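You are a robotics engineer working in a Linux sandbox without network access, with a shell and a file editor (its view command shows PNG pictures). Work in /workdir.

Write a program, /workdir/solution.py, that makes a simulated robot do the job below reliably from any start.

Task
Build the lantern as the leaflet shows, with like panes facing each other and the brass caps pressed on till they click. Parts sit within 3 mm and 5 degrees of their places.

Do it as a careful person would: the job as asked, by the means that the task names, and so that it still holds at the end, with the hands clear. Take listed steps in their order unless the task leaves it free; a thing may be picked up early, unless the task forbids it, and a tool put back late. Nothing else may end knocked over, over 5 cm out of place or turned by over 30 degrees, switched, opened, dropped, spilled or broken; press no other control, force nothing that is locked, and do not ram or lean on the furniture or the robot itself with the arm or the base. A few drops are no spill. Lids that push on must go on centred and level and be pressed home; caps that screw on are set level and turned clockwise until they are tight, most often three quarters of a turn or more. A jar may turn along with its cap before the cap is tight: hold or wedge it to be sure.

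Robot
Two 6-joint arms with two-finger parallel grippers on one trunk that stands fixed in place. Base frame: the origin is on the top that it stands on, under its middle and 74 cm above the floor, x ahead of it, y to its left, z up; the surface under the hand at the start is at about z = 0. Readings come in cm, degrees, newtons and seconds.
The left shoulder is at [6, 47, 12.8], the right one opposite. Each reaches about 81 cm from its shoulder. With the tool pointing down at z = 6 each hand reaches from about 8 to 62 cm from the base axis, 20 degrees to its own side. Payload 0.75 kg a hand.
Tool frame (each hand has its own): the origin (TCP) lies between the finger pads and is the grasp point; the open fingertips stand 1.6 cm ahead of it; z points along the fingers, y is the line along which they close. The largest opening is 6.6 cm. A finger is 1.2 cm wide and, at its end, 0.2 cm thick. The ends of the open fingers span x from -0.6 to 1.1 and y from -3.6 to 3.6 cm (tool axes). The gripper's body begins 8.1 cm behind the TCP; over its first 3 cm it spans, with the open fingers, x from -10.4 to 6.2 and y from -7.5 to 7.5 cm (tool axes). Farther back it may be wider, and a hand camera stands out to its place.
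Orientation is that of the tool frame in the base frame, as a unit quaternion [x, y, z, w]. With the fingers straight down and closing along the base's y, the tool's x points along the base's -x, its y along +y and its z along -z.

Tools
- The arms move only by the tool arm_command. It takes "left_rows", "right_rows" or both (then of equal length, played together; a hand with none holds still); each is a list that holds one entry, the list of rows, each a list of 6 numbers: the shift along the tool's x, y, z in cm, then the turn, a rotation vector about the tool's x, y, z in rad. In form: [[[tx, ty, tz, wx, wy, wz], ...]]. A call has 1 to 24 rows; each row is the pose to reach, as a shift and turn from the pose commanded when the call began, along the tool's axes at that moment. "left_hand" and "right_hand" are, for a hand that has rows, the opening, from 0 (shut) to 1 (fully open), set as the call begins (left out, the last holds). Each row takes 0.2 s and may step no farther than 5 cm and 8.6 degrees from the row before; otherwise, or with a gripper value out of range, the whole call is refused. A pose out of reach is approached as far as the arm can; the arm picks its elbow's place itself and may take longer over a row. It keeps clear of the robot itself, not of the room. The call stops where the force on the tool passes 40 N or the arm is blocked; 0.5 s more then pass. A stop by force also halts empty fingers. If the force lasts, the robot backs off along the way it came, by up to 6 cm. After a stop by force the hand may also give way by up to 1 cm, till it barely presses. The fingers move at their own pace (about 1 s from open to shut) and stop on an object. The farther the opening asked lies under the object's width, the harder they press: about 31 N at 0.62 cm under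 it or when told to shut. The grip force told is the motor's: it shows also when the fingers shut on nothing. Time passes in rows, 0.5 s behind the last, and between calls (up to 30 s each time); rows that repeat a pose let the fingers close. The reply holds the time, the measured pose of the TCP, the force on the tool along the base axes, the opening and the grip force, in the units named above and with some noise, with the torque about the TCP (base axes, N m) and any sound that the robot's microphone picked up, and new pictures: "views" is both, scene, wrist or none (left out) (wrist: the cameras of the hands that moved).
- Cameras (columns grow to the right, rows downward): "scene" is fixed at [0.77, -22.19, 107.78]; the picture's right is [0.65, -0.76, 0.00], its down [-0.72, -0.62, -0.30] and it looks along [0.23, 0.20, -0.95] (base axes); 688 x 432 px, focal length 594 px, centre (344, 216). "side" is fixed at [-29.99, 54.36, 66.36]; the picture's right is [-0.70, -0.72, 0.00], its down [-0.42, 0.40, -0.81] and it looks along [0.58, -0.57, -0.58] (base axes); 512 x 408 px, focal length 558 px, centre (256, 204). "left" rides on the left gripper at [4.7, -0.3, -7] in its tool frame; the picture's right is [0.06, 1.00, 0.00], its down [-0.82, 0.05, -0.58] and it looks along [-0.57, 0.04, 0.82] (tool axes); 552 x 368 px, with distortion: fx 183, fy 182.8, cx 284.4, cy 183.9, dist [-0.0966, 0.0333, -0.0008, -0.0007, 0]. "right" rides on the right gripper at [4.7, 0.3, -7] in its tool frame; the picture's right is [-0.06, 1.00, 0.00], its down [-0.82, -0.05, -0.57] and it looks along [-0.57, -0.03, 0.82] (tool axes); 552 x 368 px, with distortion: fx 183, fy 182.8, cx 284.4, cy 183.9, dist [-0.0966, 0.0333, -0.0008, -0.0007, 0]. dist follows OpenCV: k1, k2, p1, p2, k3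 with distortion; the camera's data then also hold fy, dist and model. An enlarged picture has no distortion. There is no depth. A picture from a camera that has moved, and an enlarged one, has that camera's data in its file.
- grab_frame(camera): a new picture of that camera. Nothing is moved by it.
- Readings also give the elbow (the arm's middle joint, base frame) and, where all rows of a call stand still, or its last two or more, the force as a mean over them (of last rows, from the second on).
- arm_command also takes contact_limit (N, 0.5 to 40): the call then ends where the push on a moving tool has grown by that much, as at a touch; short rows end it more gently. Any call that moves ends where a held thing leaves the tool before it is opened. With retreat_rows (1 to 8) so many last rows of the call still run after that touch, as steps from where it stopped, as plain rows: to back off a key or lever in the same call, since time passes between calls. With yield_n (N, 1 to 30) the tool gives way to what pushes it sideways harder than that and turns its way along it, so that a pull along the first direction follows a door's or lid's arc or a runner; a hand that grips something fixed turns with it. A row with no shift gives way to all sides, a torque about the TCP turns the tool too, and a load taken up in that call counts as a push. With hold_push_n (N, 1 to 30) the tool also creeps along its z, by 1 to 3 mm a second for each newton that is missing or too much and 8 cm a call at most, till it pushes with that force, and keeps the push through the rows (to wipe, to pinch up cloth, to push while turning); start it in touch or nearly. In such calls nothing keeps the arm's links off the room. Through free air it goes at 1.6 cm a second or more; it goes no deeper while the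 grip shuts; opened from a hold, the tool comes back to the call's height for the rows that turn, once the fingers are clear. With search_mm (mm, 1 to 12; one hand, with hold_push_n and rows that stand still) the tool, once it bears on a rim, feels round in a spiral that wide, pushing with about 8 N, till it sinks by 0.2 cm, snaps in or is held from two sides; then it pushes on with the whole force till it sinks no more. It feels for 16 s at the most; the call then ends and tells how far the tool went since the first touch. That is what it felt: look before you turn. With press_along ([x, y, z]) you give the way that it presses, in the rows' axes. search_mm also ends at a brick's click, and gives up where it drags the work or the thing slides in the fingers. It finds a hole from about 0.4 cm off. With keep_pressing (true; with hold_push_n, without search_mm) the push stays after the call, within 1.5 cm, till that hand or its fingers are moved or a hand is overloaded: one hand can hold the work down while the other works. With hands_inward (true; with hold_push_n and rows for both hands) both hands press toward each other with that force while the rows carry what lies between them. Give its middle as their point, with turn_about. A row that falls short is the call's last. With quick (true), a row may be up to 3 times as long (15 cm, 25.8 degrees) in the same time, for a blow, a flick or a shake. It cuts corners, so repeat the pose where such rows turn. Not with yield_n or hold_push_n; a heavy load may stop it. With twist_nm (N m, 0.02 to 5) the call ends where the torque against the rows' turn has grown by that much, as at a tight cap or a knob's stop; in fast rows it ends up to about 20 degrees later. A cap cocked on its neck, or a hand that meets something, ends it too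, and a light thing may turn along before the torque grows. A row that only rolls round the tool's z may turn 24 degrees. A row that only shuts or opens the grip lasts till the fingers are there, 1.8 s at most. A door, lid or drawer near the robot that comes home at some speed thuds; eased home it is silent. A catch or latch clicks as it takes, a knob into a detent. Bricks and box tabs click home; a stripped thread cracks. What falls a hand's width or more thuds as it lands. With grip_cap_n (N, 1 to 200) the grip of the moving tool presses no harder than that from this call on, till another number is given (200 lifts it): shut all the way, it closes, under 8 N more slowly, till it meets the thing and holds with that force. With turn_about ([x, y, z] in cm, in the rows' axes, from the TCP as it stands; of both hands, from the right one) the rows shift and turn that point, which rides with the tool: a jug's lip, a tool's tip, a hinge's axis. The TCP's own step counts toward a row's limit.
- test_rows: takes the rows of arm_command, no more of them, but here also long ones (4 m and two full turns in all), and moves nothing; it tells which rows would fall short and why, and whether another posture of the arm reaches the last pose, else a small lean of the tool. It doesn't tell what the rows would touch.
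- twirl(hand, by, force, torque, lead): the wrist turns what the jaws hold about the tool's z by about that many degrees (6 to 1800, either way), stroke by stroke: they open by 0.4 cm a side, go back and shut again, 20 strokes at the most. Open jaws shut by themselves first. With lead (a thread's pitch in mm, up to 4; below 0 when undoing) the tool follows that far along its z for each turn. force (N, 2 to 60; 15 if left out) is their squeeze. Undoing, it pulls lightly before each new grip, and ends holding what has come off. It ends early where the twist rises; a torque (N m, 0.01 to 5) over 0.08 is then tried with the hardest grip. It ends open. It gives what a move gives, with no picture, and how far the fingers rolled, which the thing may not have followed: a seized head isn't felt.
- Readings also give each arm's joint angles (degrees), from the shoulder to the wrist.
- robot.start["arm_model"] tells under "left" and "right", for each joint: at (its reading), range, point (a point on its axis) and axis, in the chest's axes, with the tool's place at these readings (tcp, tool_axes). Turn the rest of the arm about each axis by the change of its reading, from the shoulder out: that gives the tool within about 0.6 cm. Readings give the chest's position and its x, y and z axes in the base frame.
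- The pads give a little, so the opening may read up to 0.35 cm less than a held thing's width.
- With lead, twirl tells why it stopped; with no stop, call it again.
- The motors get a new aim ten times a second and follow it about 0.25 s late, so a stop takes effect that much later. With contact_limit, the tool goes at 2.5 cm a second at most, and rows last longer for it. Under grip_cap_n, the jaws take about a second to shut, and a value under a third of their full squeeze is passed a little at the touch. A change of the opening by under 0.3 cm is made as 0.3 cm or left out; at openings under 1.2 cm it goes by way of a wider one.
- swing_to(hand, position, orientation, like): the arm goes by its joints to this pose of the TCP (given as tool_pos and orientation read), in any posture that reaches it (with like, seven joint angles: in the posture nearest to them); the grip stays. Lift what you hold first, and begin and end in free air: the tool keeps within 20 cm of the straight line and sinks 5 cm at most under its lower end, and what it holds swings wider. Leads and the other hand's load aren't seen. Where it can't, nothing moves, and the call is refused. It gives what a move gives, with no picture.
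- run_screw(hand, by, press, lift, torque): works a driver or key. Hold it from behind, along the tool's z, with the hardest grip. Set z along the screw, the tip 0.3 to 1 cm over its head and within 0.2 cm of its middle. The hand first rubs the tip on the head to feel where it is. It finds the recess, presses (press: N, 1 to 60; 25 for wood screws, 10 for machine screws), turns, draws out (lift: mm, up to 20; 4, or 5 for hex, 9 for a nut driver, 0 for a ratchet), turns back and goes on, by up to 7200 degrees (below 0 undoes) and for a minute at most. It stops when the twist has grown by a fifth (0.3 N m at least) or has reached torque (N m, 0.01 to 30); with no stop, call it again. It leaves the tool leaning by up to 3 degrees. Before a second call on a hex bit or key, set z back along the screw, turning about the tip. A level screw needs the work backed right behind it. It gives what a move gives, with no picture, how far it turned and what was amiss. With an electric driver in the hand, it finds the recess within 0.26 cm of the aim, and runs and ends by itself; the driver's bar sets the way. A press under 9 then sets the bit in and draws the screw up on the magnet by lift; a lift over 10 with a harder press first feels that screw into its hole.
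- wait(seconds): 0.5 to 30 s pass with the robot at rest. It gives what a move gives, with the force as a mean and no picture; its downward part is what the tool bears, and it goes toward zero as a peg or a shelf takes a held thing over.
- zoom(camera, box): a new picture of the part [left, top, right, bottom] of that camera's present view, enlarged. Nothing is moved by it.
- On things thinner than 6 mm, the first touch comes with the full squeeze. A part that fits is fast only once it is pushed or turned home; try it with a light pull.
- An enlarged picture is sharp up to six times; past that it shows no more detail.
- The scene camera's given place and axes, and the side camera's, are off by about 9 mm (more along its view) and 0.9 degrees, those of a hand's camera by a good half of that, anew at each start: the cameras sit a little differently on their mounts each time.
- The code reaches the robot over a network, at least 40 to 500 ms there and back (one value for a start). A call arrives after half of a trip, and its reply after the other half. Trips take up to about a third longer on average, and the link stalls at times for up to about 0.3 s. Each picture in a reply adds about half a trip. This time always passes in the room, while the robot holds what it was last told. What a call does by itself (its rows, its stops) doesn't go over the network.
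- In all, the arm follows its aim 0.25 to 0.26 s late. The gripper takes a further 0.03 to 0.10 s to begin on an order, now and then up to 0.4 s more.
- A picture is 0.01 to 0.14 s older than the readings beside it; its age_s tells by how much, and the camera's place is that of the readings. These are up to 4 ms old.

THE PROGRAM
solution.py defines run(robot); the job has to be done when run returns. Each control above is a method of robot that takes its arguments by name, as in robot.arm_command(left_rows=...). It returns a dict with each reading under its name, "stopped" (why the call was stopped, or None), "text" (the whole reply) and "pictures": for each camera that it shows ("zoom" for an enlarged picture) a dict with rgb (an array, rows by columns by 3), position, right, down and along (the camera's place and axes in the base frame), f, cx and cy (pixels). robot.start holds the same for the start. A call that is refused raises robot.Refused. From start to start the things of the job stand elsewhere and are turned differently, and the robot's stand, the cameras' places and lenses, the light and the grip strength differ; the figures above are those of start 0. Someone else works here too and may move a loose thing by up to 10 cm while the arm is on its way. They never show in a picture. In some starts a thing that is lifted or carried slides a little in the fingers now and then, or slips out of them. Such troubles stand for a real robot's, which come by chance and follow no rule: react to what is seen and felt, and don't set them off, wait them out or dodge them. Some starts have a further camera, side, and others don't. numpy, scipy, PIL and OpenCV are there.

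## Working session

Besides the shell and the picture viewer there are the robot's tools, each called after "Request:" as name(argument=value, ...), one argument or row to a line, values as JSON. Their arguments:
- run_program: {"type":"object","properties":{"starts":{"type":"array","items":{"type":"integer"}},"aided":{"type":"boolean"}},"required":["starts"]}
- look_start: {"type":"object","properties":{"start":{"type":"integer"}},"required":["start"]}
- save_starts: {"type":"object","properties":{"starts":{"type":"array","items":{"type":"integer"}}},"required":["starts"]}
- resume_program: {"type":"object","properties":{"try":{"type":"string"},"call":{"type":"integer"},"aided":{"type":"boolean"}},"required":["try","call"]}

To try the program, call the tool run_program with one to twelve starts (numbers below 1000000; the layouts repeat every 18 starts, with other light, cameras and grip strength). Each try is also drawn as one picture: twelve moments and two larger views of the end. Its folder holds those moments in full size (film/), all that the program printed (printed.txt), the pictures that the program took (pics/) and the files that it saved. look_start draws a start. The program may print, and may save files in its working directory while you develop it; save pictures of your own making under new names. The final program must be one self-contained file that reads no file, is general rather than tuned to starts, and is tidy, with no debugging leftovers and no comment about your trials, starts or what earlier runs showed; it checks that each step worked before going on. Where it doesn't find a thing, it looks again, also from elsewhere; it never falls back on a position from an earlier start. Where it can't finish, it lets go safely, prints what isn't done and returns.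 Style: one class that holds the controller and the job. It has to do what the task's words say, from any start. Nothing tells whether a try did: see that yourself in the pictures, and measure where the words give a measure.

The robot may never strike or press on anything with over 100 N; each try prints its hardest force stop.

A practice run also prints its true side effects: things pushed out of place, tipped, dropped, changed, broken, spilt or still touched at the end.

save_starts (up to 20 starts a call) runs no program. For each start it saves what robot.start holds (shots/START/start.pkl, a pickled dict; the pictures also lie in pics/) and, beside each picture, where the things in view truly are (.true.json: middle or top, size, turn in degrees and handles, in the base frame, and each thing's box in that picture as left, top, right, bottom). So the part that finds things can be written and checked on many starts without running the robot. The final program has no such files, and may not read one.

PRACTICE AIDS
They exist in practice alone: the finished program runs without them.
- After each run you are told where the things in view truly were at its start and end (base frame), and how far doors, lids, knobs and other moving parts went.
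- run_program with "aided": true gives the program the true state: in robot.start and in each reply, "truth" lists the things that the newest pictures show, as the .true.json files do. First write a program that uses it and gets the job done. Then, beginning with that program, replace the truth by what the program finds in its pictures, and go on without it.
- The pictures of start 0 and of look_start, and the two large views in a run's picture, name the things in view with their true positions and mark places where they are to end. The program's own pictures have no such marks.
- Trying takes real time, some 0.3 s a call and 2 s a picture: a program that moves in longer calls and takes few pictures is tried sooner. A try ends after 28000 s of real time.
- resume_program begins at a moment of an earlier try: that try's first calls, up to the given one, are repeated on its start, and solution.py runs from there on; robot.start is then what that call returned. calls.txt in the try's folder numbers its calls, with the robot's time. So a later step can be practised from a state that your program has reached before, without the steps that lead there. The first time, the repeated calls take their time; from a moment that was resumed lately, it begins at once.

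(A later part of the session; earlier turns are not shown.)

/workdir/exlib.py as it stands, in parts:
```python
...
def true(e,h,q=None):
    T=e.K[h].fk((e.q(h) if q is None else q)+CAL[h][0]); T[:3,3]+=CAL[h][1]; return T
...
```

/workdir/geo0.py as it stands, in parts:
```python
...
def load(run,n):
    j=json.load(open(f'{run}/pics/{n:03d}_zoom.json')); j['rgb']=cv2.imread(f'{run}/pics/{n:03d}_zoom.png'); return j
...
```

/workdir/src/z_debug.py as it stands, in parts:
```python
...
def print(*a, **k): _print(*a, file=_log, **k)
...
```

```bash
cd /workdir; cat src/e_control.py src/f_looking.py
```

```text
# ---------------------------------------------------------------- the job

class LanternBuilder:
    """Drives both arms, keeps track of the kit and builds the lantern."""

    def __init__(self, robot):
        self.robot = robot
        self.rng = np.random.default_rng(0)
        self.arms = [self.new_arm(name, side) for name, side in zip(HANDS, (-1, 1))]
        self.bodies = []
        self.cameras = {}
        self.robot_pose = np.eye(4)
        self.heard = ""
        self.read(robot.start)

    def new_arm(self, name, side):
        start = self.robot.start
        tool = pose(Rotation.from_quat(start[name + "_orientation"]).as_matrix(), start[name + "_tool_pos"])
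        return Record(name=name, side=side, shoulder=pose(None, SHOULDER * (1, -side, 1)), q=None, aim=None,
                      factors=LEAD_FACTORS.copy(), factor_doubt=np.diag(LEAD_DEVIATIONS.ravel() ** 2),
                      width=FULL_OPENING, held=None, grip=None, sightings=[],
                      mount=inverse(tool) @ camera_pose(start["pictures"][name]),
                      calibration=np.zeros(len(CALIBRATION_PRIOR)), doubt=np.diag(CALIBRATION_PRIOR ** 2))

    def other(self, arm):
        return self.arms[arm is self.arms[0]]

    # ------------------------------------------------------------ readings and kinematics

    def read(self, reply):
        """Takes in a reply. The tool's pose is told more finely than the joints, so both are used."""
        self.heard += reply["text"].lower()
        weights = 1 / np.r_[[0.012] * 3, [0.0009] * 3]
        for arm in self.arms:
            q = np.delete(np.array(reply[arm.name + "_joint angles"], float), 2)
            told = pose(Rotation.from_quat(reply[arm.name + "_orientation"]).as_matrix(),
                        reply[arm.name + "_tool_pos"])
            J = tool_jacobian(arm.side, q) * weights[:, None]
            miss = offset(told, arm.shoulder @ link_poses(arm.side, q)[3]) * weights
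            arm.q = q + np.linalg.solve(J.T @ J + np.eye(6) / 0.035 ** 2, J.T @ miss)
            arm.width = reply[arm.name + "_width"]
            arm.force = np.array(reply[arm.name + "_wrist_force"])
            if arm.held:
                arm.held.T = self.tool(arm) @ arm.grip
                if arm.width < 0.4 * HANDLING[arm.held.kind].width:
                    arm.held.lost, arm.held = True, None

    def foot(self, arm, calibration):
        return self.robot_pose @ arm.shoulder @ small_poses(calibration[..., 8:14])

    def links(self, arm, q=None, calibration=None):
        q = arm.q if q is None else q
        calibration = arm.calibration if calibration is None else calibration
        foot = self.foot(arm, calibration)
        return [foot @ T for T in link_poses(arm.side, q + joint_errors(q, calibration))]

    def tool(self, arm, q=None):
        """Where the tool truly is at these joint readings."""
        return self.links(arm, q)[3]

    def eye(self, arm, q, calibration):
        return self.links(arm, q, calibration)[3] @ arm.mount @ small_poses(calibration[..., 14:])

    def solve(self, arm, T):
        """The joint readings at which the tool truly has these poses."""
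        true = joint_angles(arm.side, inverse(self.foot(arm, arm.calibration)) @ T)
        return true - joint_errors(true - arm.calibration[:6], arm.calibration)

    # ------------------------------------------------------------ moving

    def send(self, arm, aims, opening=None):
        """Plays joint aims as rows. Tells whether they all ran."""
        poses, last = [link_poses(arm.side, arm.aim)[3]], arm.aim
        for aim in aims:
            step = offset(link_poses(arm.side, aim)[3], poses[-1])
            count = int(max(np.linalg.norm(step[:3]) / 4.6, np.degrees(np.linalg.norm(step[3:])) / 8.2)) + 1
            poses += list(link_poses(arm.side, np.linspace(last, aim, count + 1)[1:])[3])
            last = aim
        hand = {} if opening is None else {arm.name + "_hand": float(np.clip(opening / FULL_OPENING, 0, 1))}
        for first in range(0, len(poses) - 1, 24):
            rows = offset(inverse(poses[first]) @ np.array(poses[first + 1:first + 25]), np.eye(4))
            reply = self.robot.arm_command(**{arm.name + "_rows": [rows.tolist()]}, **hand)
            self.read(reply)
            hand = {}
            if reply["stopped"] or "out of reach" in reply["text"]:
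                self.take_aim(arm, arm.q)
                return False
        arm.aim = last
        return True

    def aims_for(self, arm, q, directions):
        """The aims that bring the joints to q when they move in these directions (0: at rest)."""
        aims = q + (lead_terms(arm.side, q, directions) * arm.factors).sum(-1)
        if arm.held:
            weight = 0.0981 * HANDLING[arm.held.kind].mass
            aims -= weight * lever_arms(arm.side, q, apply(arm.grip, arm.held.shape.centre)) / STIFFNESS
        return aims

    def take_aim(self, arm, q):
        """Rows count from the commanded pose; a swing to a posture close by makes that pose known."""
        aim = self.aims_for(arm, q, np.zeros(6))
        T = arm.shoulder @ link_poses(arm.side, aim)[3]
        try:
            self.read(self.robot.swing_to(hand=arm.name, position=T[:3, 3].tolist(),
                                          orientation=Rotation.from_matrix(T[:3, :3]).as_quat().tolist(),
                                          like=np.insert(aim, 2, 0).tolist()))
        except self.robot.Refused:
            aim = self.aims_for(arm, arm.q, np.zeros(6))
        arm.aim = aim

    def follow(self, arm, path, opening=None, touching=False):
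        """Leads the joints along a path, each aim running ahead by what friction holds back."""
        start = trailing = arm.q
        directions = []
        for q in path:
            trailing = np.clip(trailing, q - 0.03, q + 0.03)
            directions.append((q - trailing) / 0.03)
        aims = list(self.aims_for(arm, np.array(path), np.array(directions)))
        done = self.send(arm, aims + aims[-1:], opening)
        if done and not touching:
            self.learn_leads(arm, start, path[-1], directions[-1])
        return done

    def learn_leads(self, arm, start, goal, directions):
        """Updates the lead factors from where the joints have come to rest in free air."""
        moved = arm.q - start
        directions = np.where(abs(goal - start) > 0.08, directions, np.where(abs(moved) > 0.12, np.sign(moved), 0))
        used = np.flatnonzero(abs(directions) > 0.9)
        arm.factor_doubt += np.kron(np.eye(6), np.diag([0.02 + 0.05 * min(abs(moved).max() / 30, 1), 0, 0, 0]) ** 2)
        H = (np.eye(6)[:, :, None] * lead_terms(arm.side, arm.q, directions)).reshape(6, 24)[used]
        miss = (arm.aim - self.aims_for(arm, arm.q, directions))[used]
        wobble = np.linalg.inv(tool_jacobian(arm.side, arm.q))[used, 3:] * np.radians(0.22)
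        S = H @ arm.factor_doubt @ H.T + wobble @ wobble.T + 0.07 ** 2 * np.eye(len(used))
        if len(used) and miss @ np.linalg.solve(S, miss) < 60:
            gain = np.linalg.solve(S, H @ arm.factor_doubt).T
            arm.factors += (gain @ miss).reshape(6, 4)
            arm.factor_doubt -= gain @ H @ arm.factor_doubt

    def set_fingers(self, arm, opening):
        return self.send(arm, [arm.aim] * 3, opening)

    def glide(self, arm, T, pace=1.0, opening=None, touching=False):
        """Moves the tool in a straight line, by pace cm a row. Tells whether it could."""
        start = self.tool(arm)
        step = offset(T, start)
        count = int(max(np.linalg.norm(step[:3]), np.degrees(np.linalg.norm(step[3:])) / 3) / pace) + 1
        path = self.solve(arm, np.array([nudged(start, step * (k + 1) / count) for k in range(count)]))
        if not np.isfinite(path).all() or abs(np.diff(np.vstack([arm.q, path]), axis=0)).max() > 25:
            return False
        return self.follow(arm, path, opening, touching)

    def settle(self, arm, T, point=(0, 0, 0), within=0.1, rounds=4, pace=0.6):
        """Glides to T, and again till this point of the tool is where T wants it. Tells the miss."""
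        goal = T
        for _ in range(rounds):
            if not self.glide(arm, goal, pace):
                return np.inf
            now = self.tool(arm)
            miss = apply(T, point) - apply(now, point)
            askew = np.degrees(np.linalg.norm(offset(T, now)[3:])) > 1.0
            if np.linalg.norm(miss * (1, 1, 0.5)) < within and not askew:
                break
            goal = T if askew else shifted(now, miss)
        return np.linalg.norm(miss * (1, 1, 0.5))

    def arm_bodies(self, arm, q=None, width=None):
        """The links from the turret out, then the two fingers."""
        links = self.links(arm, q)
        half = (arm.width if width is None else width) / 2
        return ([Record(shape=s, T=T) for s, T in zip(LINK_SHAPES, links)]
                + [Record(shape=s, T=links[3] @ at(0, side * half, 0)) for s, side in zip(FINGERS, (-1, 1))])

    def surroundings(self, arm, without=(), with_other=True):
        things = [b for b in self.bodies if b is not arm.held and not any(b is w for w in without)]
        return things + (self.arm_bodies(self.other(arm)) if with_other else [])

    def clearance(self, arm, q, things, limit, width=None):
        """Room between the things and the arm in this posture, with what it holds."""
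        parts = self.arm_bodies(arm, q, width)[2:]
        if arm.held:
            parts.append(Record(shape=arm.held.shape, T=parts[1].T @ arm.grip))
        return least_gap(parts, things, limit)

    def home(self, arm):
        return np.array([-8.0, -32.0, 118.0, 0.0, 72.0, 0.0])

    def route(self, arm, goal, margin):
        """Postures to pass on the way to the goal that keep the margin, or None."""
        things = self.surroundings(arm)
        ends = [(self.tool(arm, q)[:3, 3], self.clearance(arm, q, things, margin)) for q in (arm.q, goal)]

        def clear(a, b):
            count = int(self.effort(arm, a, b) * 2.5) + 2
            for q in sorted(np.linspace(a, b, count + 1)[1:], key=lambda q: abs(q - (a + b) / 2).sum()):
                place = self.tool(arm, q)[:3, 3]
                need = min(margin, *(gap - 0.3 + 0.2 * np.linalg.norm(place - end) for end, gap in ends))
                if self.clearance(arm, q, things, need) < need:
                    return False
            return True

        def raised(q, lift, fold):
            return np.clip(q + (0, -lift, fold, 0, 0, 0), JOINT_RANGE[0] - 5, JOINT_RANGE[1] + 3)

        ways = [[]]
        for lift, fold in ((7, 0), (14, 0), (20, 12), (28, 5), (35, 30)):
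            first, second = raised(arm.q, lift, fold), raised(goal, lift, fold)
            ways += [[(first + second) / 2], [first, second]]
        ways += [[self.home(arm)], [raised(arm.q, 14, 0), self.home(arm), raised(goal, 14, 0)]]
        for _ in range(40):
            ways.append([raised(q + self.rng.normal(size=6) * (12, 0, 0, 15, 15, 30), *self.rng.uniform(-5, 35, 2))
                         for q in (arm.q, goal)])
        for way in ways:
            stops = [arm.q, *way, goal]
            if all(clear(a, b) for a, b in zip(stops, stops[1:])):
                return stops
        return None

    def effort(self, arm, a, b):
        """The rows that a move by the joints takes at full pace."""
        T = link_poses(arm.side, np.linspace(a, b, 9))[3]
        steps = offset(T[1:], T[:-1])
        return 8 * max(np.linalg.norm(steps[:, :3], axis=1).max() / 3.8,
                       np.degrees(np.linalg.norm(steps[:, 3:], axis=1)).max() / 7.5, abs(b - a).max() / 80)

    def travel(self, arm, goal, margin=2.5, opening=None):
        """Takes the arm through free air to a posture, sending the other arm home if it is in the way."""
        other = self.other(arm)
        crowded = self.clearance(arm, goal, self.arm_bodies(other), 3) < 3
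        stops = None if crowded else self.route(arm, goal, margin)
        if stops is None and abs(other.q - self.home(other)).max() > 5:
            self.go_through(other, self.route(other, self.home(other), margin))
        return self.go_through(arm, stops or self.route(arm, goal, margin) or self.route(arm, goal, margin / 2), opening)

    def go_through(self, arm, stops, opening=None):
        if stops is None:
            return False
        path = []
        for a, b in zip(stops, stops[1:]):
            count = int(self.effort(arm, a, b)) + 4
            pace = np.minimum(np.minimum(np.arange(count) + 1, count - np.arange(count)), 3)
            path += list(a + np.outer(np.cumsum(pace) / pace.sum(), b - a))
        return self.follow(arm, path, opening)

    # ------------------------------------------------------------ looking

    def add(self, kind, T, **more):
        body = Record(kind=kind, shape=SHAPES[kind], T=T, placed=False, lost=False, **more)
        self.bodies.append(body)
        return body

    def all_of(self, kind):
        return [b for b in self.bodies if b.kind == kind]

    def eye_jacobian(self, arm, q):
        """The camera's poses in these postures, and how they change with the calibration."""
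        count = len(arm.calibration)
        T = self.eye(arm, q[:, None], arm.calibration + np.vstack([np.zeros(count), 1e-3 * np.eye(count)]))
        steps = offset(T[:, 1:].reshape(-1, 4, 4), np.repeat(T[:, 0], count, 0))
        return T[:, 0], steps.reshape(len(q), count, 6).transpose(0, 2, 1) * 1e3

    def camera(self, name, q=None):
        """The pose of a camera and its covariance."""
        if name not in HANDS:
            return self.cameras[name].T, self.cameras[name].covariance
        arm = self.arms[HANDS.index(name)]
        (T,), (J,) = self.eye_jacobian(arm, (arm.q if q is None else q)[None])
        return T, J @ arm.doubt @ J.T + spread(0.08, 0.15)

    def look(self, name, points=None, most=6.0):
        """A picture, enlarged up to `most` times so that it just holds the points."""
        lens = self.robot.start["pictures"][name]
        size = np.array(lens["rgb"].shape[1::-1], float)
        middle, factor = size / 2, 1.0
        if points is not None:
            local = apply(inverse(self.camera(name)[0]), points)
            uv = np.clip(local[:, :2] / np.maximum(local[:, 2:], 0.1), -1.6, 1.6)
            k1, k2 = lens["dist"][:2] if "dist" in lens else (0, 0)
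            r2 = (uv * uv).sum(1, keepdims=True)
            uv = np.clip(uv * (1 + k1 * r2 + k2 * r2 * r2) * lens["f"] + (lens["cx"], lens["cy"]), 0, size)
            middle = (uv.min(0) + uv.max(0)) / 2
            factor = np.clip((size / (np.ptp(uv, axis=0) + 8)).min(), 1, most)
        half = size / factor / 2
        middle = np.clip(middle, half, size - half)
        reply = self.robot.zoom(camera=name, box=np.r_[middle - half, middle + half].round().astype(int).tolist())
        return self.view_of(name, reply["pictures"]["zoom"])

    def view_of(self, name, picture):
        q = None
        if name in HANDS:
            arm = self.arms[HANDS.index(name)]
            q = joint_angles(arm.side, inverse(arm.shoulder) @ camera_pose(picture) @ inverse(arm.mount))
            arm.q = q = q if abs(q - arm.q).max() < 3 else arm.q
        view = make_view(picture, *self.camera(name, q))
        view.name, view.q, view.prior = name, q, view.T
        for arm in self.arms:
            if arm.name == name:
                view.riders = [Record(shape=b.shape, T=inverse(view.T) @ b.T) for b in self.arm_bodies(arm)]
            else:
                view.blockers += self.arm_bodies(arm)
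        return view

    def scenery(self):
        return [b for b in self.bodies if b.kind not in ("robot", "table")]

    def edge_groups(self, views, bodies, step):
        """The visible edges of the bodies, as `search_edges` takes them."""
        groups = []
        for view in views:
            found = [edge_geometry(view, b.T, *visible_edges(view, b, self.bodies, step, -20)) for b in bodies]
            groups.append((view, np.vstack([f[0] for f in found]), np.vstack([f[2] for f in found])))
        return groups

    def register(self, view):
        """Finds a camera that may be well off its expected pose. Tells whether the kit was found."""
        landmarks = [b for b in self.bodies if b.kind in ("board", "base", "frame", "post", "pane")]
        view.blockers += [b for b in self.bodies if not any(b is m for m in landmarks + view.blockers)]
        points, shades = shade_chart()
        shown = in_picture(view, points, -50) & ~hidden(view.T[:3, 3], points, landmarks + view.blockers)
        best = Record(match=-1)
        for _ in range(3):
            view.T = view.prior
            covariance = view.covariance
            if np.trace(covariance[:3, :3]) > 0.6 ** 2 and shown.sum() > 40:
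                step = search_shades(view, points[shown], shades[shown], view.T[:3, 3], covariance, self.rng)
                view.T, covariance = nudged_against(view.T, step), spread(0.5, 0.8)
            step = search_edges(self.edge_groups([view], landmarks, 14), view.T[:3, 3], covariance, self.rng)
            view.T = nudged_against(view.T, step)
            adjust([view], landmarks, [], (6, 4, 3, 2, 1.5, 1.2, 1.2))
            if view.match > best.match:
                best = Record(T=view.T, match=view.match, count=view.count, fitted=view.fitted)
            if view.match > 0.55:
                break
        vars(view).update(vars(best))
        return view.match > 0.5 and view.count > 200

    def learn(self, view):
        """Improves a camera's calibration from a picture in which the kit was found well."""
        if view.match < 0.35 or view.count < 100:
            return
        if view.name not in HANDS:
            self.cameras[view.name] = Record(T=view.T, covariance=view.fitted + spread(0.1, 0.06))
            return
        arm = self.arms[HANDS.index(view.name)]
        arm.sightings.append((view.q, view.T, np.linalg.inv(4 * view.fitted + spread(0.05, 0.1))))
        q, seen, weights = map(np.array, zip(*arm.sightings))
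        for _ in range(3):
            T, J = self.eye_jacobian(arm, q)
            miss = offset(seen, T)
            surprise = np.einsum("ni,nij,nj->n", miss, weights, miss)
            W = weights / (1 + surprise / (20 + 2 * np.median(surprise)))[:, None, None]
            arm.doubt = np.linalg.inv(np.diag(CALIBRATION_PRIOR ** -2.0) + (J.transpose(0, 2, 1) @ W @ J).sum(0))
            arm.calibration = arm.calibration + arm.doubt @ (np.einsum("nia,nij,nj->a", J, W, miss)
                                                             - arm.calibration / CALIBRATION_PRIOR ** 2)

    def find_board(self):
        """Finds the board in the first pictures and from then on keeps all places in its frame."""
        self.add("board", np.eye(4))
        self.base = self.add("base", at(0, 0, MAT_TOP))
        self.frame = self.add("frame", FRAME_REST)
        for kind, rack in (("post", POST_RACK), ("pane", PANE_RACK)):
            for T in rack:
                self.add(kind, T)
        pictures = {name: p for name, p in self.robot.start["pictures"].items() if name not in HANDS}
        best = None
        for x, y, yaw in itertools.product((28, 38), (-10, 0), (0,)):
            self.robot_pose = inverse(at(x, y, 0, yaw))
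            self.cameras["scene"] = Record(T=self.robot_pose @ camera_pose(pictures["scene"]),
                                           covariance=spread(0.8, 0.7))
            view = self.view_of("scene", pictures["scene"])
            points, shades = shade_chart()
            shown = ~hidden(view.T[:3, 3], points, self.bodies + view.blockers)
            guess = inverse(nudged(np.eye(4), search_shades(view, points[shown], shades[shown], np.zeros(3),
                                                            spread((5, 5, 0), (0, 0, 8)), self.rng)))
            self.robot_pose = guess @ self.robot_pose
            self.cameras["scene"].T = guess @ view.T
            view = self.view_of("scene", pictures["scene"])
            self.register(view)
            if best is None or view.match > best.view.match:
                best = Record(view=view, robot_pose=self.robot_pose)
            if view.match > 0.55:
                break
        self.robot_pose = best.robot_pose
        self.learn(best.view)
        views = [best.view]
        for name in pictures.keys() - {"scene"}:
            self.cameras[name] = Record(T=self.robot_pose @ camera_pose(pictures[name]), covariance=spread(1.2, 0.8))
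            view = self.view_of(name, pictures[name])
            if self.register(view):
                self.learn(view)
                views.append(view)
            else:
                del self.cameras[name]
        self.bodies += [Record(kind="robot", shape=FIXED_ROBOT, T=self.robot_pose),
                        Record(kind="table", shape=TABLE, T=np.eye(4))]
        self.leaflet = self.add("leaflet", at(18.5, 0, 0))
        self.measure(views, [(self.leaflet, spread((2.5, 3.5, 0.05), (0.05, 0.5, 4)))])

    def measure(self, views, doubts):
        """Fits the cameras and some bodies, given with their covariances, to the pictures."""
        for view in views:
            view.blockers += [b for b in self.bodies if b.kind in ("robot", "table")]
        for body, covariance in doubts:
            body.prior, body.covariance = body.T, covariance
        for body, covariance in doubts:
            if np.trace(covariance[:3, :3]) > 0.2 ** 2:
                groups = self.edge_groups(views, [body], 7)
                body.T = nudged(body.T, search_edges(groups, body.T[:3, 3], covariance, self.rng))
        adjust(views, self.scenery(), [body for body, _ in doubts])

    def viewpoints(self, arm, target, distances, slants):
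        """Postures that show the target clear of the fingers, slanted by these angles from above."""
        mount = pose(spin(0, -20)) @ inverse(arm.mount @ small_poses(arm.calibration[14:]))
        T = np.array([pose(leaning(azimuth, slant, 90 + roll), target) @ at(0, 0, -distance) @ mount
                      for azimuth in range(0, 360, 20) for slant in slants for distance in distances
                      for roll in range(0, 360, 30)])
        q = self.solve(arm, T)
        return q[strain(q) < 1]

    def survey(self, arm, target):
        """Looks at a place from the posture that tells most about the arm's calibration."""
        options = self.viewpoints(arm, np.r_[target, BOARD_TOP], (33, 38), (10, 25, 40))
        _, J = self.eye_jacobian(arm, options)
        gain = np.linalg.slogdet(J @ arm.doubt @ J.transpose(0, 2, 1) + spread(0.1, 0.2))[1]
        margin = 3.5 if len(arm.sightings) > 1 else 6.0
        things = self.surroundings(arm, with_other=False)
        for q in options[np.argsort(3 * strain(options) + abs(options - arm.q).max(1) / 60 - gain)]:
            if self.clearance(arm, q, things, margin) >= margin and self.travel(arm, q, margin, FULL_OPENING):
                view = self.look(arm.name)
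                if self.register(view):
                    self.learn(view)
                return [view]
        return []

    def calibrate(self, arm):
        """Lets a hand look over its side of the board till its pictures agree with its joints."""
        views = []
        places = [(x, -arm.side * y) for x, y in ((0, 3), (0, 12), (-12, 8), (2, 28), (8, 3), (-3, 0))]
        for turn, place in enumerate(places * 3):
            views += self.survey(arm, place)
            if turn >= len(places) - 1:
                priors = [self.camera(arm.name, view.q) for view in views]
                arm.sightings = []
                for view, (T, covariance) in zip(views, priors):
                    view.prior, view.covariance = T, covariance + spread(0.15, 0.25)
                    if self.register(view) and np.linalg.norm(offset(view.T, T)[:3]) < 1:
                        self.learn(view)
                if len(arm.sightings) >= 5:
                    break
        self.travel(arm, self.home(arm))
        return views if len(arm.sightings) >= 5 else []
```

```bash
cd /workdir; cat src/h_planning.py src/i_handling.py src/j_job.py src/z_debug.py
```

```text
    # ------------------------------------------------------------ planning

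    def grasps(self, part):
        """Tool poses in the part's frame, with how far each leans from the part's axis."""
        handling = HANDLING[part.kind]
        up = part.T[2, :3]
        downhill = np.degrees(np.arctan2(-up[1], -up[0]))
        anyhow = (downhill,) if up[2] < 0.7 else downhill + np.arange(0, 360, 15)
        options = [(pose(leaning(azimuth, lean, roll), point) @ at(0, 0, -handling.ahead), lean)
                   for point, azimuths in handling.pads for azimuth in azimuths or anyhow
                   for lean in (0, 15, 28, 38, 46, 53, 60) for roll in (0, 180) if lean or not roll]
        return np.array([G for G, _ in options]), np.array([lean for _, lean in options], float)

    def stations(self, part, T, rise):
        """Tool poses round a grasp at T: the grasp itself, drawn back, and lifted."""
        lifted = T.copy()
        lifted[..., 2, 3] += rise
        return T, T @ at(0, 0, -HANDLING[part.kind].back), lifted

    def room(self, arm, part, T, rise, opening, things):
        """The least room that the hand has at a grasp's stations; fingers may come closer."""
        gap = 2.0
        grasp, back, lifted = self.stations(part, T, rise)
        for station in (grasp, back, (grasp + back) / 2, lifted):
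            parts = self.arm_bodies(arm, self.solve(arm, station), opening)
            gap = least_gap(parts[4:], things, gap - 0.7) + 0.7
            gap = least_gap(parts[2:4], things, gap)
            if gap < 0.75:
                break
        return gap

    def plan(self, part, goals, rise, arms=None, start=None):
        """The best arm and grasp to take the part to one of the goals, which it comes down on from `rise` above."""
        handling = HANDLING[part.kind]
        start = part.T if start is None else start
        grasps, leans = self.grasps(Record(kind=part.kind, T=start))
        goals = np.array(goals)
        lift = min(handling.sink, 2.0) + 1.5
        options = []
        for arm in arms or self.arms:
            picks, puts = start @ grasps, goals[:, None] @ grasps
            costs = [np.max([strain(self.solve(arm, T)) for T in self.stations(part, poses, height)], 0)
                     for poses, height in ((picks, lift), (puts, rise))]
            off_middle = np.linalg.norm((grasps @ (0, 0, handling.ahead, 1))[:, :2], axis=1)
            total = costs[0] + costs[1] + (leans / 45) ** 2 + 0.1 * off_middle
            options += [(total[k, g], arm, k, g) for k, g in np.argwhere(np.isfinite(total))]
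        options.sort(key=lambda option: option[0])
        best, rooms = None, {}
        things = [b for b in self.bodies if b is not part]
        for cost, arm, k, g in options:
            if best and cost >= best.cost:
                break
            for T, height, opening in ((start @ grasps[g], lift, handling.wide), (goals[k] @ grasps[g], rise, handling.loose)):
                key = arm.name, opening, T.round(2).tobytes()
                if key not in rooms:
                    rooms[key] = self.room(arm, part, T, height, opening, things)
                cost += 0.6 * (2 - rooms[key]) ** 2 if rooms[key] >= 0.75 else np.inf
                if cost == np.inf:
                    break
            if cost < (best.cost if best else np.inf):
                best = Record(cost=cost, arm=arm, grasp=grasps[g], goal=goals[k], lift=lift)
        return best

    def turns(self, part, T):
        """The poses in which the part would sit at T just as well."""
        step = 15 if part.kind in ROUND else {"post": 360, "pane": 180, "frame": 90}[part.kind]
        return [T @ at(0, 0, 0, yaw) for yaw in range(0, 360, step)]

    def watch(self, arm, points, postures):
        """Posts the other hand where it sees the points, clear of the arm's coming postures."""
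        other, target = self.other(arm), points.mean(0)
        coming = [b for q in postures for b in self.arm_bodies(arm, q)]
        options = np.vstack([other.q, self.viewpoints(other, target, (19, 25, 32), (45, 58, 70))])
        eyes = self.eye(other, options, other.calibration)
        screens = [b for b in self.bodies if b is not arm.held] + self.arm_bodies(arm)
        own = unit((target - self.camera(arm.name)[0][:3, 3]) * (1, 1, 0))
        scores, shares = [], {}
        for q, T in zip(options, eyes):
            key = T[:3, 3].round(1).tobytes()
            if key not in shares:
                shares[key] = 1 - hidden(T[:3, 3], points, screens).mean()
            sight = target - T[:3, 3]
            aimed = angle_between(sight, T[:3, :3] @ spin(0, 20)[:, 2]) < 22
            slant = angle_between(sight, -UP)
            scores.append(aimed * (6 * shares[key] - np.linalg.norm(sight) / 14 - abs(slant - 58) / 30
                                   - 0.7 * abs(unit(sight) @ own) - strain(q) - abs(q - other.q).max() / 90
                                   + 0.3 * (q is options[0]) + 9))
        things = self.surroundings(other) + coming
        for k in np.argsort(scores)[::-1][:120]:
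            if scores[k] > 0 and self.clearance(other, options[k], things, 3.0) >= 3.0:
                if k == 0 or self.go_through(other, self.route(other, options[k], 2.5)):
                    return True
        if self.clearance(other, other.q, coming, 3.0) < 3.0:
            self.travel(other, self.home(other))
        return False

    def pictures_of(self, points, frame):
        """Pictures, each framing the given points, from all cameras that see a good part of `points`."""
        views = []
        held = [arm.held for arm in self.arms]
        screens = ([b for b in self.bodies if not any(b is h for h in held)]
                   + [b for arm in self.arms for b in self.arm_bodies(arm)])
        for name in (*HANDS, *self.cameras):
            T = self.camera(name)[0]
            lens = self.robot.start["pictures"][name]
            probe = Record(T=T, f=lens["f"], centre=np.array([lens["cx"], lens["cy"]]),
                           size=np.array(lens["rgb"].shape[1::-1]))
            shown = in_picture(probe, points) & ~hidden(T[:3, 3], points, screens)
            if shown.mean() > (0.15 if name in HANDS else 0.5):
                views.append(self.look(name, frame))
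        return views

    # ------------------------------------------------------------ taking and putting

    def around(self, T, kind, margin):
        """The corners of a box round a part at T."""
        points = apply(T, SHAPES[kind].points)
        return np.array(list(itertools.product(*zip(points.min(0) - margin, points.max(0) + margin))))

    def without_spin(self, part, before):
        """A round part's turn about its own axis can't be seen; it keeps the one that it had."""
        if part.kind in ROUND:
            turn = Rotation.align_vectors([part.T[:3, 2]], [before[:3, 2]])[0].as_matrix()
            part.T = pose(turn @ before[:3, :3], part.T[:3, 3])

    def inspect(self, arm, part):
        """Measures a part that lies ahead of the hand. Tells whether it is there."""
        before = part.T
        views = [self.look(arm.name, self.around(part.T, part.kind, 4.0))]
        shift, turn = ((0.4, 0.4, 0.05), (3, 3, 3)) if part.kind in ROUND else ((0.15, 0.15, 0.03), (0.5, 0.5, 2))
        self.measure(views, [(part, spread(shift, turn))])
        self.without_spin(part, before)
        if part.match < 0.3:
            part.T, part.lost = before, True
        return not part.lost

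    def take(self, part, plan):
        """Grasps the part and lifts it clear. Tells whether the hand has it."""
        arm, handling = plan.arm, HANDLING[part.kind]
        back = at(0, 0, -handling.back)
        if not self.travel(arm, self.solve(arm, part.T @ plan.grasp @ back), opening=handling.wide):
            return False
        if not self.inspect(arm, part):
            return False
        T = part.T @ plan.grasp
        self.settle(arm, T @ at(0, 0, 1.5 - handling.back), within=0.25, rounds=2)
        if self.settle(arm, T, within=0.12, rounds=3) < 0.5:
            self.set_fingers(arm, 0)
            if abs(arm.width - handling.width + 0.1) < 0.4:
                arm.held, arm.grip = part, inverse(self.tool(arm)) @ part.T
                arm.grip[1, 3] -= apply(arm.grip, apply(plan.grasp, (0, 0, handling.ahead)))[1]
                self.glide(arm, shifted(self.tool(arm), plan.lift * UP), 0.5, touching=True)
                return arm.held is part
            self.set_fingers(arm, handling.wide)
        self.glide(arm, self.tool(arm) @ back)
        part.lost = True
        return False

    def grip_doubt(self, arm, slack):
        """Covariance of a held part's pose: the pads fix some of it, the rest may slide."""
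        tool = self.tool(arm)
        covariance = spread((slack, 0.1, slack), (1.0, 10 * slack, 1.0), tool[:3, :3])
        carry = np.eye(6)
        carry[:3, 3:] = np.cross(np.eye(3), arm.held.T[:3, 3] - tool[:3, 3]).T
        return carry @ covariance @ carry.T

    def target_of(self, part, site):
        """The pose at the site that is nearest to the way in which the part is turned now."""
        T = site.where()
        if part.kind in ROUND:
            return pose(Rotation.align_vectors([T[:3, 2]], [part.T[:3, 2]])[0].as_matrix() @ part.T[:3, :3], T[:3, 3])
        return max(site.turns(T), key=lambda option: np.trace(option[:3, :3].T @ part.T[:3, :3]))

    def contact_points(self, part, goal, sink):
        """The part's lowest points as it is now, and where they will first touch."""
        points = part.shape.points
        points = points[points[:, 2] < points[:, 2].min() + 0.5]
        points = points[::max(1, len(points) // 24)]
        return np.vstack([apply(part.T, points), apply(goal, points) + (sink + 0.1) * UP])

    def sight(self, arm, site, slack):
        """Measures the held part together with what it goes into. Tells whether it was seen."""
        part, before = arm.held, arm.held.T
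        points = self.contact_points(part, self.target_of(part, site), site.sink)
        frame = np.vstack([points + d for d in np.vstack([np.eye(3), -np.eye(3)]) * 2.5] + [self.tool(arm)[:3, 3]])
        views = self.pictures_of(np.vstack([points, apply(part.T, part.shape.points[::8])]), frame)
        if not views:
            return False
        part.T = before = self.tool(arm) @ arm.grip
        self.measure(views, [(part, self.grip_doubt(arm, slack))] + site.doubts)
        self.without_spin(part, before)
        if part.match < 0.25:
            part.T = before
            return False
        arm.grip = inverse(self.tool(arm)) @ part.T
        return True

    def put(self, arm, plan, site):
        """Brings the held part over its site, measures, and lowers it in. Tells whether it went in."""
        part = arm.held
        tip = apply(arm.grip, (0, 0, part.shape.points[:, 2].min()))

        def tool_at(height):
            return shifted(self.target_of(part, site) @ inverse(arm.grip), height * UP)

        hover = shifted(plan.goal @ inverse(arm.grip), site.rise * UP)
        if not self.travel(arm, self.solve(arm, hover)) or arm.held is not part:
            return False
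        self.watch(arm, self.contact_points(part, plan.goal, site.sink),
                   [self.solve(arm, T) for T in self.stations(part, tool_at(0), site.rise)])
        self.sight(arm, site, 0.3)
        for attempt in range(6):
            if arm.held is not part:
                return False
            if attempt == 0:
                self.settle(arm, tool_at(site.rise - 0.4), tip, 0.15, 2)
            self.settle(arm, tool_at(site.sink + 0.7), tip, 0.12, 2)
            self.sight(arm, site, 0.1 if attempt == 0 else 0.2)
            self.settle(arm, tool_at(site.sink + 0.35), tip, 0.07, 4)
            depth = min(site.sink + 0.15, 1.0)
            self.glide(arm, tool_at(site.sink - depth), 0.25, touching=True)
            print("   entered", apply(self.tool(arm), tip) - apply(tool_at(site.sink), tip), arm.force)
            if arm.held is part and self.height_over(part, site) < site.sink - 0.5 * depth:
                self.glide(arm, tool_at(-0.2), 0.7, touching=True)
                self.sight(arm, site, 0.2)
                print("   down", offset(part.T, self.target_of(part, site))[:3], arm.force)
                if arm.held is part and self.height_over(part, site) < site.sink - 0.6 * depth:
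                    return True
            if arm.held is part:
                self.glide(arm, shifted(self.tool(arm), (site.sink + 0.9 - self.height_over(part, site)) * UP), touching=True)
        return False

    def height_over(self, part, site):
        return part.T[2, 3] - site.where()[2, 3]

    def let_go(self, arm):
        """Opens the fingers and draws them back from the part."""
        handling, arm.held = HANDLING[arm.held.kind], None
        self.follow(arm, [arm.q], touching=True)
        self.set_fingers(arm, handling.loose)
        self.glide(arm, self.tool(arm) @ at(0, 0, -handling.back), 0.8)

    def sits(self, part, site):
        """Looks at a part that has been let go. Tells whether it sits where it belongs."""
        goal = part.T = self.target_of(part, site)
        points = apply(goal, part.shape.points[::4])
        self.bodies = [b for b in self.bodies if b is not part]
        views = self.pictures_of(points[~hidden(goal[:3, 3] + 99 * UP, points, [self.base])], self.around(goal, part.kind, 2.5))
        self.bodies.append(part)
        self.measure(views, [(part, spread((0.1, 0.1, 0.3), (0.7, 0.7, 2)))] + site.doubts)
        self.without_spin(part, goal)
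        miss = offset(part.T, self.target_of(part, site))
        print("   sits", part.kind, "%.2f" % part.match, miss[:3], np.degrees(miss[3:]))
        return part.match > 0.3 and np.linalg.norm(miss[:3]) < 0.25 and np.degrees(np.linalg.norm(miss[3:])) < 5

    def carry(self, part, plan, site):
        """One try at taking a part to a site."""
        if not self.take(part, plan):
            return False
        seated = self.put(plan.arm, plan, site)
        if plan.arm.held is part:
            self.let_go(plan.arm)
        return seated and self.sits(part, site)

    # ------------------------------------------------------------ the leaflet's steps

    def site(self, part, where, doubts, over=0.0):
        """A place for a part: its pose, what that depends on, and how high the part comes in."""
        sink = HANDLING[part.kind].sink
        return Record(where=where, doubts=doubts, sink=sink, rise=sink + over + 1.2, turns=lambda T: self.turns(part, T))

    def base_doubt(self):
        return [(self.base, spread((0.08, 0.08, 0.01), (0.03, 0.03, 0.5)))]

    def post_doubts(self, posts):
        return [(post, spread((0.04, 0.04, 0.02), (0.3, 0.3, 1.5))) for post in posts]

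    def fit(self, part, site):
        """Takes a part to its site, by way of another place if no single grasp will do."""
        for _ in range(2):
            plan = self.plan(part, site.turns(site.where()), site.rise)
            print("FIT", part.kind, part.T[:3, 3], plan and (plan.arm.name, round(plan.cost, 2), plan.grasp[:3, 2].round(2), plan.grasp[:3, 0].round(2)))
            if plan and self.carry(part, plan, site):
                part.placed = True
                return True
            return False

    def socket_site(self, post, corner):
        T = at(*POST_PITCH * np.array(corner), BASE_HEIGHT, {(-1, 1): 0, (1, 1): -90, (1, -1): 180, (-1, -1): 90}[corner])
        return self.site(post, lambda: self.base.T @ T, self.base_doubt())

    def stand_post(self, corner):
        """Stands the handiest post in this corner, turning it in the rack first if need be."""
        posts = [p for p in self.all_of("post") if not p.placed]
        site = self.socket_site(posts[0], corner)
        options = []
        for post, yaw in itertools.product(posts, (0, 90, -90, 180)):
            turned_pose = post.T @ at(0, 0, 0, yaw)
            plan = self.plan(post, [site.where()], site.rise, start=turned_pose)
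            if plan:
                options.append((plan.cost + (1.5 if yaw else 0), yaw, post))
        for _, yaw, post in sorted(options, key=lambda option: option[0]):
            if yaw:
                hole = min(POST_RACK, key=lambda T: np.linalg.norm(T[:3, 3] - post.T[:3, 3]))
                T = hole @ at(0, 0, 0, 90 * round((np.degrees(np.arctan2(post.T[1, 0], post.T[0, 0])) + yaw) / 90))
                if not self.fit(post, self.site(post, lambda: T, [])):
                    return False
            self.posts[corner] = post
            return self.fit(post, site)
        return False

    def groove_site(self, pane, first, second):
        posts = self.posts[first], self.posts[second]

        def where():
            ends = [apply(a.T, (0, 0, POST_HEIGHT)) + 0.8 * max(a.T[:3, 0], -a.T[:3, 1], key=(b.T - a.T)[:3, 3].dot)
                    for a, b in (posts, posts[::-1])]
            x, y, _ = ends[1] - ends[0]
            return at(*np.mean(ends, 0)[:2], MAT_TOP + BASE_HEIGHT, np.degrees(np.arctan2(y, x)))

        return self.site(pane, where, self.base_doubt() + self.post_doubts(posts), over=PIN_HEIGHT - 0.5)

    def slide_in_panes(self):
        panes = sorted(self.all_of("pane"), key=lambda pane: -pane.T[1, 3])
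        sides = (((-1, 1), (1, 1)), ((1, -1), (1, 1)), ((-1, -1), (1, -1)), ((-1, -1), (-1, 1)))
        return all(self.fit(pane, self.groove_site(pane, *side)) for pane, side in zip(panes, sides))

    def lay_frame(self):
        posts = list(self.posts.values())

        def where():
            middle = np.mean([apply(post.T, (0, 0, POST_HEIGHT + 1.5)) for post in posts], 0)
            return pose(self.base.T[:3, :3], (*middle[:2], MAT_TOP + BASE_HEIGHT + POST_HEIGHT))

        return self.fit(self.frame, self.site(self.frame, where, self.base_doubt() + self.post_doubts(posts)))

    def frame_doubt(self):
        return [(self.frame, spread((0.06, 0.06, 0.03), (0.2, 0.2, 0.5)))]

    def put_cap(self, cap, corner):
        post = self.posts[corner]
        site = self.site(cap, lambda: at(*apply(post.T, (0, 0, POST_HEIGHT + FRAME_HEIGHT))),
                         self.base_doubt() + self.frame_doubt() + self.post_doubts([post]))
        return self.fit(cap, site)

    def put_lid(self):
        lid = self.all_of("lid")[0]
        site = self.site(lid, lambda: self.frame.T @ at(0, 0, FRAME_HEIGHT - HANDLING["lid"].sink),
                         self.base_doubt() + self.frame_doubt(), over=1.5)
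        return self.fit(lid, site)

    def put_candle(self):
        candle = self.all_of("candle")[0]
        return self.fit(candle, self.site(candle, lambda: self.base.T @ at(0, 0, BASE_HEIGHT - RECESS_DEPTH), self.base_doubt()))

    def prepare(self):
        self.posts = {}
        self.find_board()
        for arm in self.arms:
            self.take_aim(arm, arm.q + (0, -4, 0, 0, 0, 0))
        for arm in self.arms:
            self.travel(arm, self.home(arm), 5.0, FULL_OPENING)
        views = self.calibrate(self.arms[0])
        self.robot_pose[:] = self.robot_pose @ at(*self.arms[0].calibration[8:10], 0)
        self.arms[0].calibration[8:10] = 0
        return views + self.calibrate(self.arms[1])


# ======== development hooks
import pickle, time, os, traceback, copy
np.set_printoptions(precision=2, suppress=True, linewidth=200)
DBG = Record(n=0, clock=0, me=None, save=True)
def overlay(view, bodies, sc=1, step=4, col=(0, 255, 0), im=None):
    if im is None: im = cv2.resize(view.rgb[:, :, ::-1], None, fx=sc, fy=sc, interpolation=cv2.INTER_CUBIC)
    for b in bodies:
        p, d = visible_edges(view, b, bodies, step)
        for u in project(view, apply(b.T, p)) * sc: im[int(u[1]), int(u[0])] = col
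    return im
def deg6(o): return np.r_[o[:3], np.degrees(o[3:])]
def slim(v):
    return Record(**{k: x for k, x in vars(v).items() if k not in ('maps', 'image')})
_adjust = adjust
def adjust(views, bodies, free, *a, **k):
    _adjust(views, bodies, free, *a, **k)
    if not DBG.save: return
    DBG.n += 1
    os.makedirs('ov', exist_ok=True)
    print('  [%d] t=%.0f' % (DBG.n, DBG.clock), ' '.join('%s %.2f/%d d%.2f' % (v.name, v.match, v.count, np.linalg.norm(offset(v.T, v.prior)[:3])) for v in views),
          '|', ' '.join('%s %.2f/%d %s' % (b.kind, b.match, b.count, deg6(offset(b.T, b.prior))) for b in free))
    cv2.imwrite('ov/%03d.jpg' % DBG.n, np.hstack([cv2.copyMakeBorder(overlay(v, bodies), 0, max(w.size[1] for w in views) - v.size[1], 0, 0, 0) for v in views]), [cv2.IMWRITE_JPEG_QUALITY, 92, cv2.IMWRITE_JPEG_SAMPLING_FACTOR, cv2.IMWRITE_JPEG_SAMPLING_FACTOR_444])
_read = LanternBuilder.read
def read(self, reply):
    DBG.clock = reply['clock']; DBG.last = reply
    extra = [l for l in reply['text'].split('\n') if l.strip() and not (l.startswith(('left_', 'right_', 'chest', 'clock')) or 'joints allow' in l)]
    if reply['stopped'] or extra: print('  !! t=%.0f' % DBG.clock, reply['stopped'], extra)
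    _read(self, reply)
LanternBuilder.read = read
def quiet(name):
    f = getattr(LanternBuilder, name)
    def g(self, *a, **k):
        old, DBG.save = DBG.save, False
        try: return f(self, *a, **k)
        finally: DBG.save = old
    setattr(LanternBuilder, name, g)
quiet('find_board')
import sys
_log = open('log.txt', 'w', buffering=1)
_print = print
def print(*a, **k): _print(*a, file=_log, **k)
def add_truth(me):
    th = me.robot.start['truth']; b = np.array([t for t in th if t['name'] == 'lantern base'][0]['centre']) * [1, 1, 0]
    for t in th:
        k = t['name'].split()[-1]
        if k in ROUND and t['tilt'] < 45: me.add(k, at(*(np.array(t['centre']) - b - UP * t['size'][2] / 2)))
def dump(me, name='state.pkl', **more):
    pickle.dump(dict(bodies=me.bodies, arms=me.arms, robot_pose=me.robot_pose, cameras=me.cameras, **more), open(name, 'wb'))
```

View /workdir/start0/pics/000_scene.png

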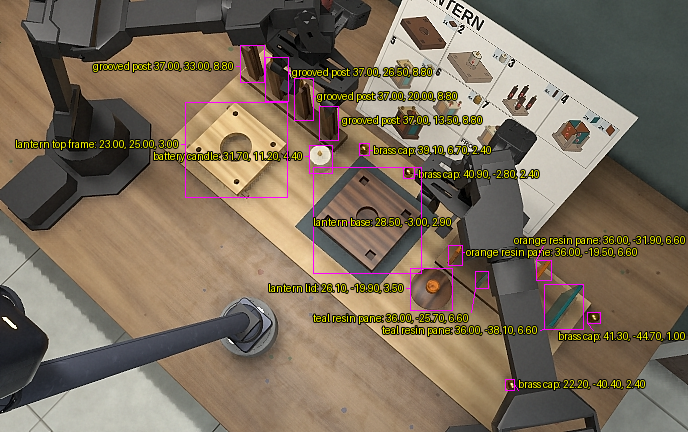

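View /workdir/start0/pics/000_side.png

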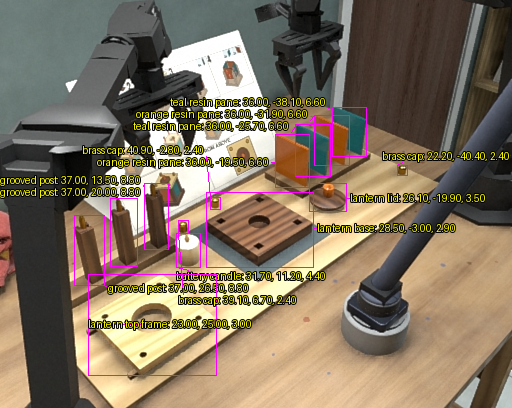

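```bash
cd /workdir; cat x1.py; cat mock.py; cat t7.py; ls runs runs/009_start0 v | head -120; python3 -c "
import json;print(json.dumps(json.load(open('shots/0/pics/000_scene.true.json')))[:3000])"
```

```text
def run(robot):
    me=LanternBuilder(robot); t0=time.process_time()
    me.find_board(); print('board',inverse(me.robot_pose)[:3,3],'leaflet',me.leaflet.T[:3,3],time.process_time()-t0)
    views=me.calibrate()
    for a in me.arms:
        print(a.name,a.calibration,'\n',np.sqrt(np.diag(a.doubt)))
        q,seen,w=map(np.array,zip(*a.sightings)); print(np.array([deg6(o) for o in offset(seen,me.eye_jacobian(a,q)[0])]))
    print('cpu',time.process_time()-t0,'clock',DBG.clock)
    for y in(-38,-12,14):
        v=me.look('scene',np.array([[x,y+d,2] for x in(-22,22) for d in(-14,14)])); me.measure([v],[]); views.append(v)
    pickle.dump(dict(views=[slim(v) for v in views],bodies=me.bodies,arms=me.arms,robot_pose=me.robot_pose,cameras=me.cameras),open('state.pkl','wb'))
    if not os.path.exists('/workdir/settle_on'): return
    for a in me.arms:
        s=a.side; res=[]
        for p,R in(((-5,-5*s,20),leaning(0,0)),((-2,4*s,24),leaning(90*s,45)),((-3,-3*s,24),leaning(0,40))):
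            q=me.solve(a,pose(R,p))
            if not np.isfinite(strain(q)) or not me.travel(a,q): continue
            pt=R.T@[0,0,-11]
            for k in range(4):
                T=pose(R,np.array(p)+me.rng.normal(size=3)*.3)
                me.glide(a,shifted(T,2*UP)); me.glide(a,T,.7); e0=apply(me.tool(a),pt)-apply(T,pt); c0=DBG.clock
                m=me.settle(a,T,pt); c1=DBG.clock; me.rest(a); e1=apply(me.tool(a),pt)-apply(T,pt)
                T2=shifted(T,-.7*UP); me.glide(a,T2,.25); e2=apply(me.tool(a),pt)-apply(T2,pt)
                print(a.name,'glide',e0,'settle %.2f %.0fs'%(m,c1-c0),'rest',e1,'down',e2)
        me.travel(a,me.home(a))
# kinematic stand-in for the robot, for planner tests
import pickle,json,glob,time,sys,os
src=''.join(open(f).read() for f in sorted(glob.glob('/workdir/src/[a-y]_*.py')))
exec(compile(src,'built','exec')); open('/tmp/built.py','w').write(src)
np.set_printoptions(precision=2,suppress=True,linewidth=200)
def truths(s):
    th={}
    for f in sorted(glob.glob(f'/workdir/shots/{s}/pics/*.true.json')):
        for t in json.load(open(f))['things']: th[(t['name'],tuple(t['centre']))]=t
    return list(th.values())
def overlay(view,bodies,sc=1,step=4,col=(0,255,0),im=None):
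    if im is None: im=cv2.resize(view.rgb[:,:,::-1],None,fx=sc,fy=sc,interpolation=cv2.INTER_CUBIC)
    for b in bodies:
        p,d=visible_edges(view,b,bodies,step)
        for u in project(view,apply(b.T,p))*sc: im[int(u[1]),int(u[0])]=col
    return im
def tile(ims,cols):
    h=max(i.shape[0] for i in ims); w=max(i.shape[1] for i in ims)
    out=np.zeros((h*((len(ims)+cols-1)//cols),w*cols,3),np.uint8)
    for k,i in enumerate(ims): out[k//cols*h:k//cols*h+i.shape[0],k%cols*w:k%cols*w+i.shape[1]]=i
    return out
def deg6(o): return np.r_[o[:3],np.degrees(o[3:])]
def fatten(v):
    v.image=cv2.GaussianBlur(np.sqrt(v.rgb.astype(np.float32)+4),(0,0),0.7); v.maps={}; return v
def builder(s):
    return LanternBuilder(Record(start=pickle.load(open(f'/workdir/shots/{s%18}/start.pkl','rb'))))
def loose(s):
    th=truths(s%18); b=np.array([t for t in th if t['name']=='lantern base'][0]['centre'])*[1,1,0]
    L=[Record(kind=t['name'].split()[-1],c=np.array(t['centre'])-b,tilt=t['tilt'],yaw=t['yaw']) for t in th if t['name'] in('battery candle','brass cap','lantern lid')]
    if s%18==15: L.append(Record(kind='cap',c=np.array([44.4,-32.7,1.0])-b,tilt=0,yaw=0))
    return L
exec(open('mock.py').read())
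# planning only
def setup(s):
    me=builder(s); me.find_board(); b=[t for t in truths(s) if t['name']=='lantern base'][0]['centre']
    me.robot_pose[:]=inverse(at(b[0],b[1],0)); me.posts={}
    for a in me.arms: a.q=me.home(a)
    for t in loose(s):
        h={'cap':1,'candle':2.95,'lid':2.1}[t.kind]
        R=spin(2,t.yaw)@spin(1,t.tilt); me.add(t.kind,pose(R,t.c)@at(0,0,-h))
    def carry(part,plan,site):
        part.T=plan.goal; return True
    me.carry=carry
    return me
if __name__=='__main__':
  for s in map(int,sys.argv[1:]):
    me=setup(s); print('==',s); t0=time.time()
    me.put_candle()
    for c in((1,-1),(-1,-1),(1,1),(-1,1)): me.stand_post(c)
    me.slide_in_panes(); me.lay_frame()
    for cap,c in zip(me.all_of('cap'),CORNERS[::-1]): me.put_cap(cap,c)
    me.put_lid(); print(time.time()-t0)
runs:
002_start3
003_start0
004_start0
005_start0
006_start0
007_start0
008_start0
008_start1
008_start20
009_start0
009_start15
009_start17
009_start3
009_start5
009_start8

runs/009_start0:
calls.txt
film
film.png
ov
pics
printed.txt
solution.py
state.pkl

v:
a.png
b.png
cal1.pkl
dump.txt
fixed.pkl
s0.png
s1.png
scenes0.png
scenes1.png
scenes2.png
{"time_s": 0.0, "things": [{"name": "battery candle", "centre": [31.7, 11.2, 4.4], "size": [4.0, 4.0, 5.9], "yaw": 170.0, "tilt": 0, "foot_top_z": [1.4, 7.3], "box": [309, 145, 332, 173]}, {"name": "grooved post", "centre": [37.0, 33.0, 8.8], "size": [2.2, 2.2, 14.4], "yaw": -90.0, "tilt": 0, "foot_top_z": [1.6, 16.0], "box": [240, 45, 264, 82]}, {"name": "grooved post", "centre": [37.0, 26.5, 8.8], "size": [2.2, 2.2, 14.4], "yaw": -90.0, "tilt": 0, "foot_top_z": [1.6, 16.0], "box": [265, 57, 288, 101]}, {"name": "grooved post", "centre": [37.0, 20.0, 8.8], "size": [2.2, 2.2, 14.4], "yaw": -90.0, "tilt": 0, "foot_top_z":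 [1.6, 16.0], "box": [294, 78, 313, 120]}, {"name": "grooved post", "centre": [37.0, 13.5, 8.8], "size": [2.2, 2.2, 14.4], "yaw": -90.0, "tilt": 0, "foot_top_z": [1.6, 16.0], "box": [319, 106, 338, 140]}, {"name": "orange resin pane", "centre": [36.0, -19.5, 6.6], "size": [8.7, 0.6, 10.4], "yaw": 0.0, "tilt": 0, "foot_top_z": [1.4, 11.8], "box": [448, 245, 462, 265]}, {"name": "teal resin pane", "centre": [36.0, -25.7, 6.6], "size": [8.7, 0.6, 10.4], "yaw": 0.0, "tilt": 0, "foot_top_z": [1.4, 11.8], "box": [475, 271, 488, 288]}, {"name": "orange resin pane", "centre": [36.0, -31.9, 6.6], "size": [8.7, 0.6, 10.4], "yaw": 0.0, "tilt": 0, "foot_top_z": [1.4, 11.8], "box": [536, 260, 551, 280]}, {"name": "teal resin pane", "centre": [36.0, -38.1, 6.6], "size": [8.7, 0.6, 10.4], "yaw": 0.0, "tilt": 0, "foot_top_z": [1.4, 11.8], "box": [544, 284, 583, 329]}, {"name": "lantern top frame", "centre": [23.0, 25.0, 3.0], "size": [13.6, 13.6, 1.4], "yaw": -90.0, "tilt": 0, "foot_top_z": [2.3, 3.7], "box": [185, 102, 287, 197]}, {"name": "lantern lid", "centre": [26.1, -19.9, 3.5], "size": [7.4, 7.4, 4.2], "yaw": -175.0, "tilt": 0, "foot_top_z": [1.4, 5.6], "box": [410, 268, 452, 310]}, {"name": "brass cap", "centre": [22.2, -40.4, 2.4], "size": [1.8, 1.8, 2.0], "yaw": -150.0, "tilt": 0, "foot_top_z": [1.4, 3.4], "box": [505, 379, 514, 390]}, {"name": "brass cap", "centre": [41.3, -44.7, 1.0], "size": [1.8, 1.8, 2.0], "yaw": 62.0, "tilt": 0, "foot_top_z": [0.0, 2.0], "box": [587, 312, 600, 323]}, {"name": "brass cap", "centre": [39.1, 6.7, 2.4], "size": [1.8, 1.8, 2.0], "yaw": 16.0, "tilt": 0, "foot_top_z": [1.4, 3.4], "box": [359, 143, 369, 155]}, {"name": "brass cap", "centre": [40.9, -2.8, 2.4], "size": [1.8, 1.8, 2.0], "yaw": 50.0, "tilt": 0, "foot_top_z": [1.4, 3.4], "box": [403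, 167, 414, 178]}, {"name": "lantern base", "centre": [28.5, -3.0, 2.9], "size": [14.0, 14.0, 2.6], "yaw": -90.0, "tilt": 0, "foot_top_z": [1.6, 4.2], "box": [313, 167, 421, 273]}]}
```

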